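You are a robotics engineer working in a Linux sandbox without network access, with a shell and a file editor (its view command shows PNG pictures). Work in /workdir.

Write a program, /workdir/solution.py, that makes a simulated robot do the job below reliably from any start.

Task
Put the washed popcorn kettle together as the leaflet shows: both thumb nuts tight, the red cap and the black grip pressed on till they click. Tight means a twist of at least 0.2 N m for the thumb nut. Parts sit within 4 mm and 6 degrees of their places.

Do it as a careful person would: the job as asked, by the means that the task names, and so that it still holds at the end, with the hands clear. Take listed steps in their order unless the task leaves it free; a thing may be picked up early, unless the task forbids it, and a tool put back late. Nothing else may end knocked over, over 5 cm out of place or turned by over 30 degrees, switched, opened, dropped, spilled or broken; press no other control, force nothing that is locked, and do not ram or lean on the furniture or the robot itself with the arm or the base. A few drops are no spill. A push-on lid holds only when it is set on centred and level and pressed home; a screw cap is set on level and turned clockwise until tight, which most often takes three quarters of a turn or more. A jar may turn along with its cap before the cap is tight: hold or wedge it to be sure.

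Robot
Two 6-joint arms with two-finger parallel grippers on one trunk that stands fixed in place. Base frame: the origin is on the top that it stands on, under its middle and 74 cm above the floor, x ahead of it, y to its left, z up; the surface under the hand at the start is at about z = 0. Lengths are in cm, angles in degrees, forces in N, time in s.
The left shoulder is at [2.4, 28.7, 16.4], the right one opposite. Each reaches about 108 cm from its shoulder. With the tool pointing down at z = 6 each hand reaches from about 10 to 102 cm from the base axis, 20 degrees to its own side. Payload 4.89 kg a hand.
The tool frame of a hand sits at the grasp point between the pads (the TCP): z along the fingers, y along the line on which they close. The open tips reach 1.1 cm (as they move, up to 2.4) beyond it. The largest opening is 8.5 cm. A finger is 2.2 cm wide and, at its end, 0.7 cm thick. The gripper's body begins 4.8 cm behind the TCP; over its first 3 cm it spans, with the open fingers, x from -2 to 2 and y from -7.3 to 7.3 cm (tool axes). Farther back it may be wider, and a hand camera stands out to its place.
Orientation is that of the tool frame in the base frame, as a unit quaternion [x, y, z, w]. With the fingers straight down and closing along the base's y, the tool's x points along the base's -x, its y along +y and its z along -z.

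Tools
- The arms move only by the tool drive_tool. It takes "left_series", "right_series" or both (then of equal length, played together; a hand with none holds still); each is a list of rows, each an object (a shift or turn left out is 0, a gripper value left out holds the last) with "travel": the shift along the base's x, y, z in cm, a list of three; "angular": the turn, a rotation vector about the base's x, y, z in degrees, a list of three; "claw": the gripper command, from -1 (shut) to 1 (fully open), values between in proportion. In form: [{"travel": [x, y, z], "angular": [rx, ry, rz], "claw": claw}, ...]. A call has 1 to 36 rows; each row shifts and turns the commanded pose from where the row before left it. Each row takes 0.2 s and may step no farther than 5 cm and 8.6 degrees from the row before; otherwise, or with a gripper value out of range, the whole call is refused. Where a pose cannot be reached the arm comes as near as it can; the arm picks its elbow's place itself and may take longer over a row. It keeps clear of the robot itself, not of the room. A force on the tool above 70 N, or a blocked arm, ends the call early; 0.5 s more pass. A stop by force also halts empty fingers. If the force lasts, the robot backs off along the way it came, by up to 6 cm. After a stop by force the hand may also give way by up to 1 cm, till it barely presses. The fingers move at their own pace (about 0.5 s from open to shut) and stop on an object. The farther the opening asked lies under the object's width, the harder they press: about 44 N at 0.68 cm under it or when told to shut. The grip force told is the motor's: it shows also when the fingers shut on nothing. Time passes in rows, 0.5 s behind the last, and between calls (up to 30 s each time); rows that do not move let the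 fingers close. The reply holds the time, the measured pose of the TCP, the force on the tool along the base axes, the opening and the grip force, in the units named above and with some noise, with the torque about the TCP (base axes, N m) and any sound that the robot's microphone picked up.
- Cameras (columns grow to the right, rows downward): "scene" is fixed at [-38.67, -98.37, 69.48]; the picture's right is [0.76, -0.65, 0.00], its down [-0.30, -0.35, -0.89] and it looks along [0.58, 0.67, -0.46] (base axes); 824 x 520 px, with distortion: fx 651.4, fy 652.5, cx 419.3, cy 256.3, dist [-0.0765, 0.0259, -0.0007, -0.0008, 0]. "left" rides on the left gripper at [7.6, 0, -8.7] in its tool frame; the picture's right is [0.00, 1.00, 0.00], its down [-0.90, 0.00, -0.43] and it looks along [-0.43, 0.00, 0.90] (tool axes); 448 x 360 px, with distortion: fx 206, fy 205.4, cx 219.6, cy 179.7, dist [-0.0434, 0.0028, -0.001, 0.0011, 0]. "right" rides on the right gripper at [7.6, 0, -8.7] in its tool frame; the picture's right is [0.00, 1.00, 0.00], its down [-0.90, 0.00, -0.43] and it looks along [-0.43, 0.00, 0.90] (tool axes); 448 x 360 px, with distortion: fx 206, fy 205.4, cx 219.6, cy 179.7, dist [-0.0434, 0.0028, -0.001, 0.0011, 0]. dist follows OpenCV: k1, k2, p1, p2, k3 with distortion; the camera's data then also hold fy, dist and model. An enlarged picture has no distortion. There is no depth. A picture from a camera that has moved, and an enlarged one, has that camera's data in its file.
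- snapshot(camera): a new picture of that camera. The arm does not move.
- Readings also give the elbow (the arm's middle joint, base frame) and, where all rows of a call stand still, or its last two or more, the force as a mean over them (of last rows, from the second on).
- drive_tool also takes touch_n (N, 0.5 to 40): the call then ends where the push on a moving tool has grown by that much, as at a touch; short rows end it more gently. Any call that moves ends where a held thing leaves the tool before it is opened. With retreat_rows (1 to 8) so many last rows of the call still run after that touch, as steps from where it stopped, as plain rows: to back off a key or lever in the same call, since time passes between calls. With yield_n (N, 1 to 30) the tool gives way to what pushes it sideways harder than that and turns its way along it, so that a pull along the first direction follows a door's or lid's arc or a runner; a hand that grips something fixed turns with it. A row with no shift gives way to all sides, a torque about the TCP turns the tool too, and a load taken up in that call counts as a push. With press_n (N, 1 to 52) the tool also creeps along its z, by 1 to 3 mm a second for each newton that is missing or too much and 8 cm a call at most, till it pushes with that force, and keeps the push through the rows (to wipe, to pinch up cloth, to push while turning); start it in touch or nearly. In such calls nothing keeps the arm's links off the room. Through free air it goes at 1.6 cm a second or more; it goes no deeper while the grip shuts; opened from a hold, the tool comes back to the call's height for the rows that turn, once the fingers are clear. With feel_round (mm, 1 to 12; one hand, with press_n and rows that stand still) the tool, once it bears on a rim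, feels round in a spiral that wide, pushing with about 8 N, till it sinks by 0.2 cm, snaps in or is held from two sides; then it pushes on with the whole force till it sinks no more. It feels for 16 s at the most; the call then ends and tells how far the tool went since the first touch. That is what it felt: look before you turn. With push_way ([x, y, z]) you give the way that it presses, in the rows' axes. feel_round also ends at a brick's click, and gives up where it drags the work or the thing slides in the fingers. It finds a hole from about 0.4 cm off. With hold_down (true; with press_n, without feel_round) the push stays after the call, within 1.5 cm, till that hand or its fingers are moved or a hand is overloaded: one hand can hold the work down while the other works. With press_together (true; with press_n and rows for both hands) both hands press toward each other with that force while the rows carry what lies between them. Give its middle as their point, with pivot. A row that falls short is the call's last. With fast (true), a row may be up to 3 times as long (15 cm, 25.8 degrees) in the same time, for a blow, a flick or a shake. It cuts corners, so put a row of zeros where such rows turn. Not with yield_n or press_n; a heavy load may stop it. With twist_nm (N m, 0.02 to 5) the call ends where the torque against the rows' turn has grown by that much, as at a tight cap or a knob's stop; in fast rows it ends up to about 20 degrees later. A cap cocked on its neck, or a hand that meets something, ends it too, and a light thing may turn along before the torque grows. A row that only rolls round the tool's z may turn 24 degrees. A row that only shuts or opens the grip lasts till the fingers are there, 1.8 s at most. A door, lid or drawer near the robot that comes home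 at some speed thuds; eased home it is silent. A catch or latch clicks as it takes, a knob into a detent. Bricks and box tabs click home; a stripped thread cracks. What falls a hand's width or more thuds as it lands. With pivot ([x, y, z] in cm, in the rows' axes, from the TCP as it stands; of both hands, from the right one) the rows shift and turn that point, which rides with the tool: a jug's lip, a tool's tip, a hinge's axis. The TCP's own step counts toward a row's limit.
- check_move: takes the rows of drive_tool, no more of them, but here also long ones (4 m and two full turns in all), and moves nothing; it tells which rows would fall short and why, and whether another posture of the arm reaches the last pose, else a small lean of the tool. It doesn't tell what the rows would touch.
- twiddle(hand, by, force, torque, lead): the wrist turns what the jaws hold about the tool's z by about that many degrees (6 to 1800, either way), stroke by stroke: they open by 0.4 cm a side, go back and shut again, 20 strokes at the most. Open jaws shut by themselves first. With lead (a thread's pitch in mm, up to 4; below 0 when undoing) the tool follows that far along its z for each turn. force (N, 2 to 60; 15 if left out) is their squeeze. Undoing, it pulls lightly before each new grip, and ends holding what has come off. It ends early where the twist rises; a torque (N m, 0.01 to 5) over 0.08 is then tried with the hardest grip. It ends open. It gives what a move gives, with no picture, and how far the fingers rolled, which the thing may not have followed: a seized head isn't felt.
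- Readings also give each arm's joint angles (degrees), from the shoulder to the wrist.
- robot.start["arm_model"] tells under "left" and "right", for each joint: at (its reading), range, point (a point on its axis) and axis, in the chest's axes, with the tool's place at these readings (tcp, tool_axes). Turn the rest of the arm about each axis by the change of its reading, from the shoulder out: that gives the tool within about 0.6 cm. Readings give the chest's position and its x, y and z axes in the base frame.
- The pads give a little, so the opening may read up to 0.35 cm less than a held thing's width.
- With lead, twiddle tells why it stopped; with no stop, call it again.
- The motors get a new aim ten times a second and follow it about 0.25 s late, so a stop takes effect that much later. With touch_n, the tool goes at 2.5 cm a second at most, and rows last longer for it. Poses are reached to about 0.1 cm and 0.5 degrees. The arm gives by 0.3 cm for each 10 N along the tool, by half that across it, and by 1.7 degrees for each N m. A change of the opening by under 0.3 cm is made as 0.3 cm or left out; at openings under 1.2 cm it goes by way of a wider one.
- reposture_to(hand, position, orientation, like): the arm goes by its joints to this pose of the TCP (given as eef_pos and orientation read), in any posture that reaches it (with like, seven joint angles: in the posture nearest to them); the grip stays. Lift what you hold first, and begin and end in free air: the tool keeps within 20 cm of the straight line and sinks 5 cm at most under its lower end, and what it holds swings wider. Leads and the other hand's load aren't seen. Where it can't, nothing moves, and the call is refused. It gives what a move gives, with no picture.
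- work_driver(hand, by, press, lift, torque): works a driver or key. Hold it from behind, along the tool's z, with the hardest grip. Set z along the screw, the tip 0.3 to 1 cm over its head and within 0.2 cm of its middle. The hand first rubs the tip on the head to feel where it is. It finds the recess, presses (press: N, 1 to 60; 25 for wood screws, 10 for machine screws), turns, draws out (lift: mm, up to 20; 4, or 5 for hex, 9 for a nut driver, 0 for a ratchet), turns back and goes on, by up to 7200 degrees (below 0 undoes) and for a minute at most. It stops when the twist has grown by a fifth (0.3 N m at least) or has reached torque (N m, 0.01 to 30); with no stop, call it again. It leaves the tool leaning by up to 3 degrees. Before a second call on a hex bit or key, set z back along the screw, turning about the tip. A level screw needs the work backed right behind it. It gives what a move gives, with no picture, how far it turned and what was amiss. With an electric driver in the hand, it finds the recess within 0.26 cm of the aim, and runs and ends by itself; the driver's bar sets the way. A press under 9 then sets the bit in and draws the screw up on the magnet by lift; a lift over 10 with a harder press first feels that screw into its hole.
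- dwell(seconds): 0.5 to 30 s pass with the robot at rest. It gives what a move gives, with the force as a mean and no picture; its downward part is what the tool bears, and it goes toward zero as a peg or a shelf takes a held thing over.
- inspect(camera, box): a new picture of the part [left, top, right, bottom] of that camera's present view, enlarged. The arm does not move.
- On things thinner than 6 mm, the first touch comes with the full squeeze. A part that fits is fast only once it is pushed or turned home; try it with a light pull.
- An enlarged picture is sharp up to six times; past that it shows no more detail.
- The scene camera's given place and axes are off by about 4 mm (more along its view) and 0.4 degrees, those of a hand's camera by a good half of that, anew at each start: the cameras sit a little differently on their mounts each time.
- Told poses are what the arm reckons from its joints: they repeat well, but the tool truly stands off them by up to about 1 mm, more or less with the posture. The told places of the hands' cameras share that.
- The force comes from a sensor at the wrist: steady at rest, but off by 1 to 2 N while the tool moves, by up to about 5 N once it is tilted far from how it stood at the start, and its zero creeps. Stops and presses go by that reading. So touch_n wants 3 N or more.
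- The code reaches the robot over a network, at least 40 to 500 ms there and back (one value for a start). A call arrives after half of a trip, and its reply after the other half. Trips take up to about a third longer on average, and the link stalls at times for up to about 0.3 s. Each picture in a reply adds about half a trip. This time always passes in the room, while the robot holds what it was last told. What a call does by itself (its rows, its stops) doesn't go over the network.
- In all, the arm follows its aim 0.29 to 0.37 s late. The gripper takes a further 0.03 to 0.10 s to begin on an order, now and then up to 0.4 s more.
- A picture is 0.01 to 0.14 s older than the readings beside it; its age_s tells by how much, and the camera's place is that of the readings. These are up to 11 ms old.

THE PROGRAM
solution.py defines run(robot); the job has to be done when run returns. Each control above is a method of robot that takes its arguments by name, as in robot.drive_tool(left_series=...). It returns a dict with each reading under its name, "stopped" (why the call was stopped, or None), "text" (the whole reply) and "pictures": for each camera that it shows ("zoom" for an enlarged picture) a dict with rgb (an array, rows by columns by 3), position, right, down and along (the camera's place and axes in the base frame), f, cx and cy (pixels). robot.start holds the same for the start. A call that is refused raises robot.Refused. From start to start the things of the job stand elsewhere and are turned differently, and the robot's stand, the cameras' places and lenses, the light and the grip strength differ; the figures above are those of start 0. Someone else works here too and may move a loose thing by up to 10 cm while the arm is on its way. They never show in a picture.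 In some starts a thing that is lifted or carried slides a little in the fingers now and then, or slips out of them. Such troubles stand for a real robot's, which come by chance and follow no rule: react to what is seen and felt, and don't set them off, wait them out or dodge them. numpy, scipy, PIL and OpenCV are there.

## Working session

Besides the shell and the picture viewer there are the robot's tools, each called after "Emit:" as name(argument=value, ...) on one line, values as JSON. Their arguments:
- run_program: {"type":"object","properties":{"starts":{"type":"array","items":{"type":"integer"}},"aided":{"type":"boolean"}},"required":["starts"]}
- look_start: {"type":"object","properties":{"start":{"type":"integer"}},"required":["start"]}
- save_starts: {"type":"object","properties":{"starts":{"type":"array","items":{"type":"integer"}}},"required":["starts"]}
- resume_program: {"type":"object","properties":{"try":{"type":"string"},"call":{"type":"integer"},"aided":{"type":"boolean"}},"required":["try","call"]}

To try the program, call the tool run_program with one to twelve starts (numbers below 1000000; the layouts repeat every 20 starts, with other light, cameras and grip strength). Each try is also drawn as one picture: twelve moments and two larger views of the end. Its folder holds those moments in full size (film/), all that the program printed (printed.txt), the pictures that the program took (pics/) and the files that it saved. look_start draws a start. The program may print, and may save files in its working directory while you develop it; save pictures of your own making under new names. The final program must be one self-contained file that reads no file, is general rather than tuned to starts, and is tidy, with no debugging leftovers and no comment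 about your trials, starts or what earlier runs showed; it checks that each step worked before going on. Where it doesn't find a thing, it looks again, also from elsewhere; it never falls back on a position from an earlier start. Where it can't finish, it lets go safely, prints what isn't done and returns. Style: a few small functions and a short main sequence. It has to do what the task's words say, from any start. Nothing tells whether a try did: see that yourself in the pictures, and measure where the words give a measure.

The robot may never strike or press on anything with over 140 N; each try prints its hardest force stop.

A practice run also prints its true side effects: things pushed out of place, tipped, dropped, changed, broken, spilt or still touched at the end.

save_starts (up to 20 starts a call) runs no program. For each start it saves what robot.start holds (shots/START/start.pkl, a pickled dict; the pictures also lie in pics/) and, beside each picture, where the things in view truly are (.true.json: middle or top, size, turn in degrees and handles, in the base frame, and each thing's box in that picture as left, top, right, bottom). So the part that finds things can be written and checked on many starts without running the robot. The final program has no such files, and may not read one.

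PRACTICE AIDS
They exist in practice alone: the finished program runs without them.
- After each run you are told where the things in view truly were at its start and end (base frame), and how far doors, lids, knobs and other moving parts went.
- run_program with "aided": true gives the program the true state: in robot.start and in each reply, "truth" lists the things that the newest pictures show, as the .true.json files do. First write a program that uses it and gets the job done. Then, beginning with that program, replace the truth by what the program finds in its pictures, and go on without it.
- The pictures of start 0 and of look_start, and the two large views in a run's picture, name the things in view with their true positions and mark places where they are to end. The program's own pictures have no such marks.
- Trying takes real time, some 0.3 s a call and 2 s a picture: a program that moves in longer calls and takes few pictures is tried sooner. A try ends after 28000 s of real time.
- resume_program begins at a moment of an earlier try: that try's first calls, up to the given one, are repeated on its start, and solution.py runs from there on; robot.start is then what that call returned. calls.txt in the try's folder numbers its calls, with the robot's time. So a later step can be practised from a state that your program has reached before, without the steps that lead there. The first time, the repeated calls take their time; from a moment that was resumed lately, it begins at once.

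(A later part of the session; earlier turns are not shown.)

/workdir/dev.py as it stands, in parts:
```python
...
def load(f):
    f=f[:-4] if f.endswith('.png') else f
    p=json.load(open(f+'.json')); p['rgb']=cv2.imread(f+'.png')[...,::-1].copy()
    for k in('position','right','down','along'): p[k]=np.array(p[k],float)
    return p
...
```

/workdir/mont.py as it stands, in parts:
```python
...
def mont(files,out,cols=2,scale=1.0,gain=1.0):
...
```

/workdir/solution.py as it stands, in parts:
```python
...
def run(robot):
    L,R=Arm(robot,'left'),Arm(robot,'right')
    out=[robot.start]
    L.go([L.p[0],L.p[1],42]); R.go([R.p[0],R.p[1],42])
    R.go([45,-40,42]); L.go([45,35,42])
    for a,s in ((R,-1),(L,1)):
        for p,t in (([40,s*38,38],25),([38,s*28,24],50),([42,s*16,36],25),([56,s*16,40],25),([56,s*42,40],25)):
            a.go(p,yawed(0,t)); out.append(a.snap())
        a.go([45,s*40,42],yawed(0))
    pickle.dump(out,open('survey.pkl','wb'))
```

Emit:
run_program(starts=[20,21,22,23,24,25,26,27,28,29], aided=true)

```text
start 20: the program ran to its end; ended at 27 s after 26 calls; force stops 0; side effects: none; picture: runs/007_start20/film.png
truly, at the start (base frame, cm): inner pot middle [54.0, 12.7, 4.1], turned -177.0 degrees; stirrer middle [29.0, -25.0, 6.3], turned -65.0 degrees; crossbar middle [46.3, -32.7, 1.7], turned -91.0 degrees; spacer middle [34.2, -45.7, 0.8], turned 179.0 degrees; half lid middle [21.1, 32.3, 1.5], turned -81.0 degrees; spacer middle [17.4, -18.5, 0.8], turned 4.0 degrees; half lid middle [36.2, 25.0, 1.5], turned -83.0 degrees; shaft bush middle [36.5, -39.2, 0.7], turned 169.0 degrees; drive gear middle [35.5, 45.9, 0.8], turned 143.0 degrees; thumb nut middle [26.9, -37.7, 0.8], turned -99.0 degrees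; shaft cap middle [28.6, -46.0, 0.9], turned 119.0 degrees; handle grip middle [15.3, 5.6, 1.3], turned 49.0 degrees; kettle leaflet middle [62.4, -26.1, 13.3], turned -92.0 degrees; wooden rest middle [46.3, -32.7, 0.7], turned -91.0 degrees; kettle shell middle [32.2, -2.0, 6.2], turned -90.0 degrees
truly, at the end (base frame, cm): inner pot middle [54.0, 12.7, 4.1], turned -177.0 degrees; stirrer middle [29.0, -25.0, 6.3], turned -65.0 degrees; crossbar middle [46.3, -32.7, 1.7], turned -91.0 degrees; spacer middle [34.2, -45.7, 0.8], turned 179.0 degrees; half lid middle [21.1, 32.3, 1.5], turned -81.0 degrees; spacer middle [17.4, -18.5, 0.8], turned 4.0 degrees; half lid middle [36.2, 25.0, 1.5], turned -83.0 degrees; shaft bush middle [36.5, -39.2, 0.7], turned 169.0 degrees; drive gear middle [35.5, 45.9, 0.8], turned 143.0 degrees; thumb nut middle [26.9, -37.7, 0.8], turned -99.0 degrees; shaft cap middle [28.6, -46.0, 0.9], turned 119.0 degrees; handle grip middle [15.3, 5.6, 1.3], turned 49.0 degrees; kettle leaflet middle [62.4, -26.1, 13.3], turned -92.0 degrees; wooden rest middle [46.3, -32.7, 0.7], turned -91.0 degrees

start 21: the program ran to its end; ended at 28 s after 26 calls; force stops 0; side effects: none; picture: runs/007_start21/film.png
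truly, at the start (base frame, cm): inner pot middle [54.5, 17.1, 4.1], turned -172.0 degrees; stirrer middle [29.0, -30.0, 6.3], turned -65.0 degrees; crossbar middle [46.2, -32.3, 1.7], turned -111.0 degrees; spacer middle [10.9, -18.2, 0.8], turned 79.0 degrees; half lid middle [4.4, 16.9, 1.5], turned 112.0 degrees; spacer middle [14.5, -22.3, 0.8], turned 140.0 degrees; half lid middle [21.2, 15.7, 1.5], turned -49.0 degrees; shaft bush middle [38.5, -47.0, 0.7], turned -174.0 degrees; drive gear middle [40.3, 43.0, 0.8], turned 79.0 degrees; thumb nut middle [45.7, -54.6, 0.8], turned -97.0 degrees; thumb nut middle [4.4, -30.3, 0.8], turned 173.0 degrees; shaft cap middle [20.2, -44.7, 0.9], turned -143.0 degrees; handle grip middle [25.5, 36.6, 1.3], turned -111.0 degrees
truly, at the end (base frame, cm): inner pot middle [54.5, 17.1, 4.1], turned -172.0 degrees; stirrer middle [29.0, -30.0, 6.3], turned -65.0 degrees; crossbar middle [46.2, -32.3, 1.7], turned -111.0 degrees; spacer middle [10.9, -18.2, 0.8], turned 79.0 degrees; half lid middle [4.4, 16.9, 1.5], turned 112.0 degrees; spacer middle [14.5, -22.3, 0.8], turned 140.0 degrees; half lid middle [21.2, 15.7, 1.5], turned -49.0 degrees; shaft bush middle [38.5, -47.0, 0.7], turned -174.0 degrees; drive gear middle [40.3, 43.0, 0.8], turned 79.0 degrees; thumb nut middle [45.7, -54.6, 0.8], turned -97.0 degrees; thumb nut middle [4.4, -30.3, 0.8], turned 173.0 degrees; shaft cap middle [20.2, -44.7, 0.9], turned -143.0 degrees; handle grip middle [25.5, 36.6, 1.3], turned -111.0 degrees; kettle leaflet middle [63.9, -34.0, 13.3], turned -90.0 degrees; wooden rest middle [46.2, -32.3, 0.7], turned -111.0 degrees
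STOP stopped in row 7 (left hand): the arm was blocked (forearm on something outside); the commanded pose is now the measured one

start 22: the program ran to its end; ended at 32 s after 26 calls; force stops 0; side effects: none; picture: runs/007_start22/film.png
truly, at the start (base frame, cm): inner pot middle [53.8, 26.6, 4.1], turned 84.0 degrees; stirrer middle [24.5, -26.9, 6.3], turned -11.0 degrees; crossbar middle [44.9, -22.3, 1.7], turned -85.0 degrees; spacer middle [4.2, -26.2, 0.8], turned 118.0 degrees; half lid middle [33.6, 24.7, 1.5], turned 99.0 degrees; spacer middle [37.3, -26.2, 0.8], turned -18.0 degrees; half lid middle [43.1, 43.2, 1.5], turned 164.0 degrees; shaft bush middle [22.7, -46.8, 0.7], turned 66.0 degrees; thumb nut middle [28.3, -40.5, 0.8], turned -166.0 degrees; thumb nut middle [33.2, -11.9, 0.8], turned -82.0 degrees; shaft cap middle [33.8, -42.3, 0.9], turned 128.0 degrees; handle grip middle [11.0, 12.7, 1.3], turned 116.0 degrees; kettle leaflet middle [63.3, -30.0, 13.3], turned -92.0 degrees; wooden rest middle [44.9, -22.3, 0.7], turned -85.0 degrees; pod stand leaflet middle [88.6, 32.0, 13.3], turned 90.0 degrees; kettle shell middle [32.2, 3.0, 6.2], turned -90.0 degrees
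truly, at the end (base frame, cm): inner pot middle [53.8, 26.6, 4.1], turned 84.0 degrees; stirrer middle [24.5, -26.9, 6.3], turned -11.0 degrees; crossbar middle [44.9, -22.3, 1.7], turned -85.0 degrees; spacer middle [4.2, -26.2, 0.8], turned 118.0 degrees; half lid middle [33.6, 24.7, 1.5], turned 99.0 degrees; spacer middle [37.3, -26.2, 0.8], turned -18.0 degrees; half lid middle [43.1, 43.2, 1.5], turned 164.0 degrees; shaft bush middle [22.7, -46.8, 0.7], turned 66.0 degrees; drive gear middle [22.6, 48.4, 0.8], turned 87.0 degrees; thumb nut middle [28.3, -40.5, 0.8], turned -166.0 degrees; thumb nut middle [33.2, -11.9, 0.8], turned -82.0 degrees; shaft cap middle [33.8, -42.3, 0.9], turned 128.0 degrees; handle grip middle [11.0, 12.7, 1.3], turned 116.0 degrees; kettle leaflet middle [63.3, -30.0, 13.3], turned -92.0 degrees; wooden rest middle [44.9, -22.3, 0.7], turned -85.0 degrees

start 23: the program ran to its end; ended at 30 s after 26 calls; force stops 0; side effects: none; picture: runs/007_start23/film.png
truly, at the start (base frame, cm): inner pot middle [57.3, 24.3, 4.1], turned 98.0 degrees; stirrer middle [23.9, -18.9, 6.3], turned 85.0 degrees; crossbar middle [43.1, -25.6, 1.7], turned -88.0 degrees; spacer middle [24.4, -42.7, 0.8], turned -16.0 degrees; half lid middle [20.9, 29.9, 1.5], turned -162.0 degrees; half lid middle [41.2, 30.4, 1.5], turned 95.0 degrees; shaft bush middle [13.9, -28.0, 0.7], turned -172.0 degrees; drive gear middle [19.4, 40.6, 0.8], turned -165.0 degrees; thumb nut middle [35.7, -22.0, 0.8], turned 146.0 degrees; thumb nut middle [28.6, -41.4, 0.8], turned -169.0 degrees; shaft cap middle [33.0, -36.4, 0.9], turned -129.0 degrees; handle grip middle [36.6, 45.7, 1.3], turned -61.0 degrees; kettle leaflet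 middle [62.5, -26.8, 13.3], turned -95.0 degrees; wooden rest middle [43.1, -25.6, 0.7], turned -88.0 degrees; kettle shell middle [32.2, 3.0, 6.2], turned -90.0 degrees; pod stand leaflet middle [88.6, 32.0, 13.3], turned 90.0 degrees
truly, at the end (base frame, cm): inner pot middle [57.3, 24.3, 4.1], turned 98.0 degrees; stirrer middle [23.9, -18.9, 6.3], turned 85.0 degrees; crossbar middle [43.1, -25.6, 1.7], turned -88.0 degrees; spacer middle [24.4, -42.7, 0.8], turned -16.0 degrees; half lid middle [20.9, 29.9, 1.5], turned -162.0 degrees; spacer middle [8.9, -8.9, 0.8], turned -145.0 degrees; half lid middle [41.2, 30.4, 1.5], turned 95.0 degrees; shaft bush middle [13.9, -28.0, 0.7], turned -172.0 degrees; drive gear middle [19.4, 40.6, 0.8], turned -165.0 degrees; thumb nut middle [35.7, -22.0, 0.8], turned 146.0 degrees; thumb nut middle [28.6, -41.4, 0.8], turned -169.0 degrees; shaft cap middle [33.0, -36.4, 0.9], turned -129.0 degrees; handle grip middle [36.6, 45.7, 1.3], turned -61.0 degrees; kettle leaflet middle [62.5, -26.8, 13.3], turned -95.0 degrees; wooden rest middle [43.1, -25.6, 0.7], turned -88.0 degrees

start 24: the program ran to its end; ended at 32 s after 26 calls; force stops 0; side effects: none; picture: runs/007_start24/film.png
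truly, at the start (base frame, cm): inner pot middle [54.1, 20.8, 4.1], turned 141.0 degrees; stirrer middle [21.6, -35.1, 6.3], turned 9.0 degrees; crossbar middle [48.5, -36.2, 1.7], turned -95.0 degrees; spacer middle [17.6, -4.4, 0.8], turned 107.0 degrees; half lid middle [11.3, 22.7, 1.5], turned 65.0 degrees; spacer middle [33.9, -25.4, 0.8], turned 61.0 degrees; half lid middle [35.1, 22.4, 1.5], turned -73.0 degrees; shaft bush middle [30.1, -61.6, 0.7], turned -117.0 degrees; drive gear middle [38.3, 37.1, 0.8], turned 131.0 degrees; thumb nut middle [5.2, -8.8, 0.8], turned 55.0 degrees; thumb nut middle [27.7, -47.4, 0.8], turned 71.0 degrees; shaft cap middle [33.4, -38.9, 0.9], turned 30.0 degrees; handle grip middle [23.7, 17.1, 1.3], turned 20.0 degrees; kettle leaflet middle [63.9, -34.0, 13.3], turned -90.0 degrees; wooden rest middle [48.5, -36.2, 0.7], turned -95.0 degrees; ristretto pod carton middle [85.5, -51.0, 5.0], turned 93.0 degrees
truly, at the end (base frame, cm): inner pot middle [54.1, 20.8, 4.1], turned 141.0 degrees; stirrer middle [21.6, -35.1, 6.3], turned 9.0 degrees; crossbar middle [48.5, -36.2, 1.7], turned -95.0 degrees; spacer middle [17.6, -4.4, 0.8], turned 107.0 degrees; half lid middle [11.3, 22.7, 1.5], turned 65.0 degrees; spacer middle [33.9, -25.4, 0.8], turned 61.0 degrees; half lid middle [35.1, 22.4, 1.5], turned -73.0 degrees; shaft bush middle [30.1, -61.6, 0.7], turned -117.0 degrees; drive gear middle [38.3, 37.1, 0.8], turned 131.0 degrees; thumb nut middle [5.2, -8.8, 0.8], turned 55.0 degrees; thumb nut middle [27.7, -47.4, 0.8], turned 71.0 degrees; shaft cap middle [33.4, -38.9, 0.9], turned 30.0 degrees; handle grip middle [23.7, 17.1, 1.3], turned 20.0 degrees; kettle leaflet middle [63.9, -34.0, 13.3],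 turned -90.0 degrees; wooden rest middle [48.5, -36.2, 0.7], turned -95.0 degrees
STOP stopped in row 7 (left hand): the arm was blocked (forearm on something outside); the commanded pose is now the measured one

start 25: the program ran to its end; ended at 26 s after 26 calls; force stops 0; side effects: none; picture: runs/007_start25/film.png
truly, at the start (base frame, cm): inner pot middle [55.8, 8.1, 4.1], turned -80.0 degrees; stirrer middle [22.0, -41.2, 6.3], turned 166.0 degrees; crossbar middle [40.3, -29.9, 1.7], turned -90.0 degrees; spacer middle [45.7, -46.4, 0.8], turned -165.0 degrees; half lid middle [7.3, 27.2, 1.5], turned -155.0 degrees; spacer middle [20.7, -27.3, 0.8], turned 98.0 degrees; half lid middle [27.3, 20.8, 1.5], turned -79.0 degrees; shaft bush middle [31.9, -56.7, 0.7], turned 76.0 degrees; drive gear middle [40.0, 31.9, 0.8], turned 169.0 degrees; thumb nut middle [20.0, -58.3, 0.8], turned -86.0 degrees; thumb nut middle [28.2, -27.3, 0.8], turned -11.0 degrees; shaft cap middle [42.0, -8.0, 0.9], turned 80.0 degrees; handle grip middle [20.0, 39.1, 1.3], turned -20.0 degrees; kettle leaflet middle [59.7, -24.8, 13.3], turned -90.0 degrees; ristretto pod carton middle [80.5, -46.0, 5.0], turned 93.0 degrees; lungo pod carton middle [80.5, -35.0, 5.0], turned 88.0 degrees
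truly, at the end (base frame, cm): inner pot middle [55.8, 8.1, 4.1], turned -80.0 degrees; stirrer middle [22.0, -41.2, 6.3], turned 166.0 degrees; crossbar middle [40.3, -29.9, 1.7], turned -90.0 degrees; spacer middle [45.7, -46.4, 0.8], turned -165.0 degrees; half lid middle [7.3, 27.2, 1.5], turned -155.0 degrees; spacer middle [20.7, -27.3, 0.8], turned 98.0 degrees; half lid middle [27.3, 20.8, 1.5], turned -79.0 degrees; shaft bush middle [31.9, -56.7, 0.7], turned 76.0 degrees; drive gear middle [40.0, 31.9, 0.8], turned 169.0 degrees; thumb nut middle [20.0, -58.3, 0.8], turned -86.0 degrees; thumb nut middle [28.2, -27.3, 0.8], turned -11.0 degrees; shaft cap middle [42.0, -8.0, 0.9], turned 80.0 degrees; handle grip middle [20.0, 39.1, 1.3], turned -20.0 degrees; kettle leaflet middle [59.7, -24.8, 13.3], turned -90.0 degrees; wooden rest middle [40.3, -29.9, 0.7], turned -90.0 degrees

start 26: the program ran to its end; ended at 32 s after 26 calls; force stops 0; side effects: none; picture: runs/007_start26/film.png
truly, at the start (base frame, cm): inner pot middle [61.8, 17.5, 4.1], turned 23.0 degrees; stirrer middle [26.0, -34.1, 6.3], turned 100.0 degrees; crossbar middle [43.9, -36.0, 1.7], turned -82.0 degrees; spacer middle [37.8, -46.7, 0.8], turned -157.0 degrees; spacer middle [50.5, -50.3, 0.8], turned 14.0 degrees; half lid middle [41.5, 20.1, 1.5], turned -64.0 degrees; shaft bush middle [18.2, -48.7, 0.7], turned -83.0 degrees; drive gear middle [35.2, 35.5, 0.8], turned -50.0 degrees; thumb nut middle [55.1, -7.6, 0.8], turned 10.0 degrees; thumb nut middle [27.3, -49.0, 0.8], turned 21.0 degrees; shaft cap middle [38.3, -52.1, 0.9], turned 164.0 degrees; handle grip middle [25.3, 33.0, 1.3], turned 69.0 degrees; kettle leaflet middle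 [64.3, -38.5, 13.3], turned -89.0 degrees; kettle shell middle [32.2, -7.0, 6.2], turned -90.0 degrees; wooden rest middle [43.9, -36.0, 0.7], turned -82.0 degrees; pod stand leaflet middle [88.6, 22.0, 13.3], turned 90.0 degrees
truly, at the end (base frame, cm): inner pot middle [61.8, 17.5, 4.1], turned 23.0 degrees; stirrer middle [26.0, -34.1, 6.3], turned 100.0 degrees; crossbar middle [43.9, -36.0, 1.7], turned -82.0 degrees; spacer middle [37.8, -46.7, 0.8], turned -157.0 degrees; half lid middle [3.2, 14.2, 1.5], turned -160.0 degrees; spacer middle [50.5, -50.3, 0.8], turned 14.0 degrees; half lid middle [41.5, 20.1, 1.5], turned -64.0 degrees; shaft bush middle [18.2, -48.7, 0.7], turned -83.0 degrees; drive gear middle [35.2, 35.5, 0.8], turned -50.0 degrees; thumb nut middle [55.1, -7.6, 0.8], turned 10.0 degrees; thumb nut middle [27.3, -49.0, 0.8], turned 21.0 degrees; shaft cap middle [38.3, -52.1, 0.9], turned 164.0 degrees; handle grip middle [25.3, 33.0, 1.3], turned 69.0 degrees; kettle leaflet middle [64.3, -38.5, 13.3], turned -89.0 degrees; wooden rest middle [43.9, -36.0, 0.7], turned -82.0 degrees
STOP stopped in row 7 (left hand): the arm was blocked (forearm on something outside); the commanded pose is now the measured one

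start 27: the program ran to its end; ended at 33 s after 26 calls; force stops 0; side effects: none; picture: runs/007_start27/film.png
truly, at the start (base frame, cm): inner pot middle [59.1, 24.4, 4.1], turned -125.0 degrees; stirrer middle [22.6, -18.4, 6.3], turned -87.0 degrees; crossbar middle [45.4, -28.2, 1.7], turned -87.0 degrees; spacer middle [35.4, -37.7, 0.8], turned -130.0 degrees; half lid middle [14.1, 27.7, 1.5], turned 90.0 degrees; half lid middle [29.1, 20.6, 1.5], turned -4.0 degrees; shaft bush middle [49.7, -0.5, 0.7], turned -166.0 degrees; drive gear middle [31.7, 34.0, 0.8], turned 36.0 degrees; thumb nut middle [37.6, -20.0, 0.8], turned 40.0 degrees; thumb nut middle [26.7, -43.0, 0.8], turned 102.0 degrees; shaft cap middle [32.8, -25.9, 0.9], turned -69.0 degrees; handle grip middle [37.6, 45.3, 1.3], turned 72.0 degrees; kettle leaflet middle [63.2, -16.6, 13.3], turned -89.0 degrees; pod stand leaflet middle [88.6, 32.0, 13.3], turned 90.0 degrees; wooden rest middle [45.4, -28.2, 0.7], turned -87.0 degrees; kettle shell middle [32.2, 3.0, 6.2], turned -90.0 degrees
truly, at the end (base frame, cm): inner pot middle [59.1, 24.4, 4.1], turned -125.0 degrees; stirrer middle [22.6, -18.4, 6.3], turned -87.0 degrees; crossbar middle [45.4, -28.2, 1.7], turned -87.0 degrees; spacer middle [35.4, -37.7, 0.8], turned -130.0 degrees; half lid middle [14.1, 27.7, 1.5], turned 90.0 degrees; half lid middle [29.1, 20.6, 1.5], turned -4.0 degrees; shaft bush middle [49.7, -0.5, 0.7], turned -166.0 degrees; drive gear middle [31.7, 34.0, 0.8], turned 36.0 degrees; thumb nut middle [37.6, -20.0, 0.8], turned 40.0 degrees; thumb nut middle [26.7, -43.0, 0.8], turned 102.0 degrees; shaft cap middle [32.8, -25.9, 0.9], turned -69.0 degrees; handle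 grip middle [37.6, 45.3, 1.3], turned 72.0 degrees; wooden rest middle [45.4, -28.2, 0.7], turned -87.0 degrees; kettle leaflet middle [63.2, -16.6, 13.3], turned -89.0 degrees

start 28: the program ran to its end; ended at 30 s after 26 calls; force stops 0; side effects: none; picture: runs/007_start28/film.png
truly, at the start (base frame, cm): inner pot middle [48.5, 30.1, 4.1], turned 115.0 degrees; stirrer middle [21.4, -31.9, 6.3], turned 179.0 degrees; crossbar middle [40.9, -22.3, 1.7], turned -72.0 degrees; spacer middle [9.7, -8.9, 0.8], turned -36.0 degrees; half lid middle [6.5, 16.9, 1.5], turned 9.0 degrees; spacer middle [47.9, -47.4, 0.8], turned -11.0 degrees; half lid middle [28.4, 25.8, 1.5], turned -88.0 degrees; shaft bush middle [45.0, -37.2, 0.7], turned -151.0 degrees; drive gear middle [22.7, 48.0, 0.8], turned 117.0 degrees; thumb nut middle [25.7, -42.9, 0.8], turned -88.0 degrees; thumb nut middle [28.9, -14.2, 0.8], turned -129.0 degrees; shaft cap middle [49.6, -27.9, 0.9], turned 57.0 degrees; handle grip middle [47.6, 47.9, 1.3], turned -175.0 degrees; kettle shell middle [32.2, 3.0, 6.2], turned -90.0 degrees; wooden rest middle [40.9, -22.3, 0.7], turned -72.0 degrees; kettle leaflet middle [63.8, -27.1, 13.3], turned -88.0 degrees
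truly, at the end (base frame, cm): inner pot middle [48.5, 30.1, 4.1], turned 115.0 degrees; stirrer middle [21.4, -31.9, 6.3], turned 179.0 degrees; crossbar middle [40.9, -22.3, 1.7], turned -72.0 degrees; spacer middle [9.7, -8.9, 0.8], turned -36.0 degrees; half lid middle [6.5, 16.9, 1.5], turned 9.0 degrees; spacer middle [47.9, -47.4, 0.8], turned -11.0 degrees; half lid middle [28.4, 25.8, 1.5], turned -88.0 degrees; shaft bush middle [45.0, -37.2, 0.7], turned -151.0 degrees; drive gear middle [22.7, 48.0, 0.8], turned 117.0 degrees; thumb nut middle [25.7, -42.9, 0.8], turned -88.0 degrees; thumb nut middle [28.9, -14.2, 0.8], turned -129.0 degrees; shaft cap middle [49.6, -27.9, 0.9], turned 57.0 degrees; handle grip middle [47.6, 47.9, 1.3], turned -175.0 degrees; kettle leaflet middle [63.8, -27.1, 13.3], turned -88.0 degrees

start 29: the program ran to its end; ended at 30 s after 26 calls; force stops 0; side effects: none; picture: runs/007_start29/film.png
truly, at the start (base frame, cm): inner pot middle [57.2, 29.1, 4.1], turned 157.0 degrees; stirrer middle [26.1, -21.1, 6.3], turned -111.0 degrees; crossbar middle [42.7, -27.2, 1.7], turned -89.0 degrees; spacer middle [40.4, -47.4, 0.8], turned -99.0 degrees; half lid middle [15.5, 22.9, 1.5], turned 156.0 degrees; spacer middle [36.4, -39.9, 0.8], turned -59.0 degrees; half lid middle [31.0, 25.8, 1.5], turned -89.0 degrees; shaft bush middle [47.3, -37.9, 0.7], turned -118.0 degrees; drive gear middle [39.9, 42.6, 0.8], turned -13.0 degrees; thumb nut middle [22.4, -38.8, 0.8], turned 158.0 degrees; shaft cap middle [29.9, -45.5, 0.9], turned -42.0 degrees; handle grip middle [41.2, 53.5, 1.3], turned -123.0 degrees; kettle leaflet middle [63.9, -24.0, 13.3], turned -90.0 degrees; wooden rest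 middle [42.7, -27.2, 0.7], turned -89.0 degrees; decaf pod carton middle [85.5, -19.0, 5.0], turned 95.0 degrees; pod stand leaflet middle [88.6, 32.0, 13.3], turned 90.0 degrees
truly, at the end (base frame, cm): inner pot middle [57.2, 29.1, 4.1], turned 157.0 degrees; stirrer middle [26.1, -21.1, 6.3], turned -111.0 degrees; crossbar middle [42.7, -27.2, 1.7], turned -89.0 degrees; spacer middle [40.4, -47.4, 0.8], turned -99.0 degrees; half lid middle [15.5, 22.9, 1.5], turned 156.0 degrees; spacer middle [36.4, -39.9, 0.8], turned -59.0 degrees; half lid middle [31.0, 25.8, 1.5], turned -89.0 degrees; shaft bush middle [47.3, -37.9, 0.7], turned -118.0 degrees; drive gear middle [39.9, 42.6, 0.8], turned -13.0 degrees; thumb nut middle [22.4, -38.8, 0.8], turned 158.0 degrees; shaft cap middle [29.9, -45.5, 0.9], turned -42.0 degrees; handle grip middle [41.2, 53.5, 1.3], turned -123.0 degrees; kettle leaflet middle [63.9, -24.0, 13.3], turned -90.0 degrees; wooden rest middle [42.7, -27.2, 0.7], turned -89.0 degrees
```

```bash
cd /workdir; ls runs; ls runs/007*
```

```text
002_start0
003_start0
004_start0
005_start0
006_start0
007_start20
007_start21
007_start22
007_start23
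007_start24
007_start25
007_start26
007_start27
007_start28
007_start29
runs/007_start20:
calls.txt
film
film.png
pics
printed.txt
solution.py
survey.pkl

runs/007_start21:
calls.txt
film
film.png
pics
printed.txt
solution.py
survey.pkl

runs/007_start22:
calls.txt
film
film.png
pics
printed.txt
solution.py
survey.pkl

runs/007_start23:
calls.txt
film
film.png
pics
printed.txt
solution.py
survey.pkl

runs/007_start24:
calls.txt
film
film.png
pics
printed.txt
solution.py
survey.pkl

runs/007_start25:
calls.txt
film
film.png
pics
printed.txt
solution.py
survey.pkl

runs/007_start26:
calls.txt
film
film.png
pics
printed.txt
solution.py
survey.pkl

runs/007_start27:
calls.txt
film
film.png
pics
printed.txt
solution.py
survey.pkl

runs/007_start28:
calls.txt
film
film.png
pics
printed.txt
solution.py
survey.pkl

runs/007_start29:
calls.txt
film
film.png
pics
printed.txt
solution.py
survey.pkl
```

```bash
cd /workdir; grep -l STOP runs/007*/printed.txt; cat runs/007_start21/calls.txt | tail -14; python3 - <<'EOF'
import pickle,numpy as np
o=pickle.load(open('runs/007_start21/survey.pkl','rb'))
print(o[7].keys())
for r in o[6:]: print(r['pictures']['left']['position'],r['pictures']['left']['along'])
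from dev import *; from mont import mont
mont(['runs/007_start21/film/%s'%f for f in sorted(__import__('os').listdir('runs/007_start21/film'))[6:12]],'/tmp/a.png',3,0.7)
EOF
```

```text
runs/007_start21/printed.txt
runs/007_start24/printed.txt
runs/007_start26/printed.txt
13 15.0 s drive_tool
14 15.0 s snapshot
15 16.6 s drive_tool
16 18.1 s drive_tool
17 18.2 s snapshot
18 20.0 s drive_tool
19 20.0 s snapshot
20 21.8 s drive_tool
21 21.9 s snapshot
22 23.4 s drive_tool
23 23.5 s snapshot
24 26.6 s drive_tool
25 26.6 s snapshot
26 28.2 s drive_tool
dict_keys(['stopped', 'text', 'taken', 'truth', 'pictures'])
[36.9  37.98 49.18] [ 0.0094  0.0042 -0.9999]
[39.95 27.99 35.32] [-4.205e-01  2.000e-04 -9.073e-01]
[38.94 15.91 47.18] [ 0.0096  0.0045 -0.9999]
[52.79 16.06 51.09] [ 0.0093 -0.0013 -1.    ]
[52.93 39.05 51.19] [ 0.0093 -0.0071 -0.9999]
```

View /tmp/a.png

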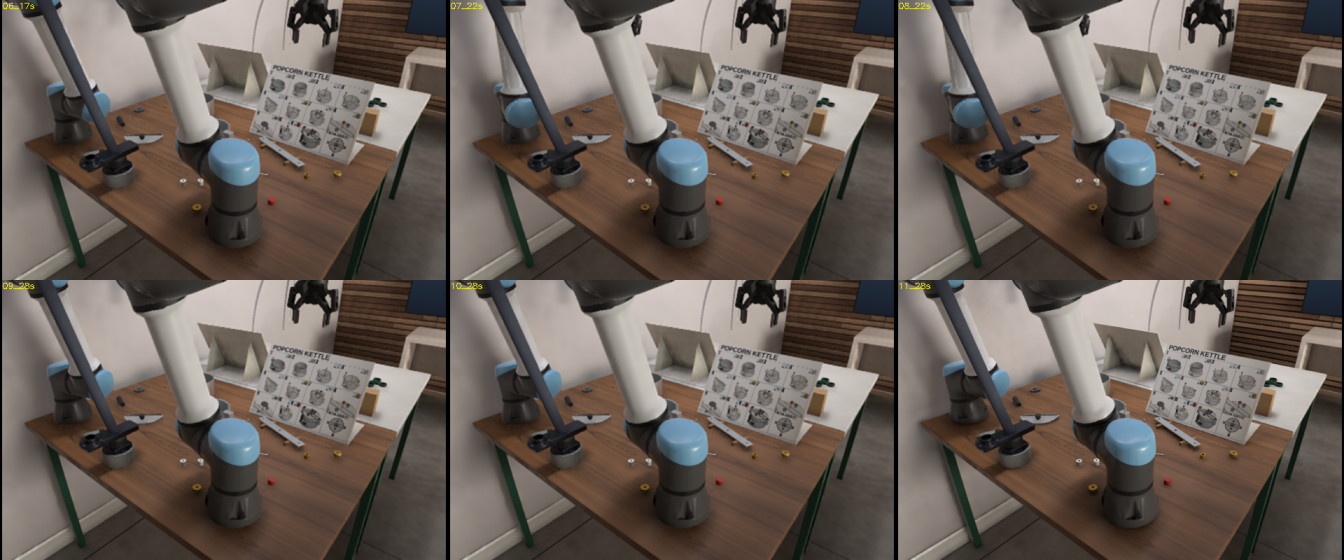

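```bash
cd /workdir; sed -i 's/\[56,s\*42,40\]/[56,(32 if s>0 else -42),40]/; s/a.go(\[45,s\*40,42\]/a.go([45,s*33,42]/' solution.py; tail -8 solution.py
```

```text
    out=[robot.start]
    L.go([L.p[0],L.p[1],42]); R.go([R.p[0],R.p[1],42])
    R.go([45,-40,42]); L.go([45,35,42])
    for a,s in ((R,-1),(L,1)):
        for p,t in (([40,s*38,38],25),([38,s*28,24],50),([42,s*16,36],25),([56,s*16,40],25),([56,(32 if s>0 else -42),40],25)):
            a.go(p,yawed(0,t)); out.append(a.snap())
        a.go([45,s*33,42],yawed(0))
    pickle.dump(out,open('survey.pkl','wb'))
```

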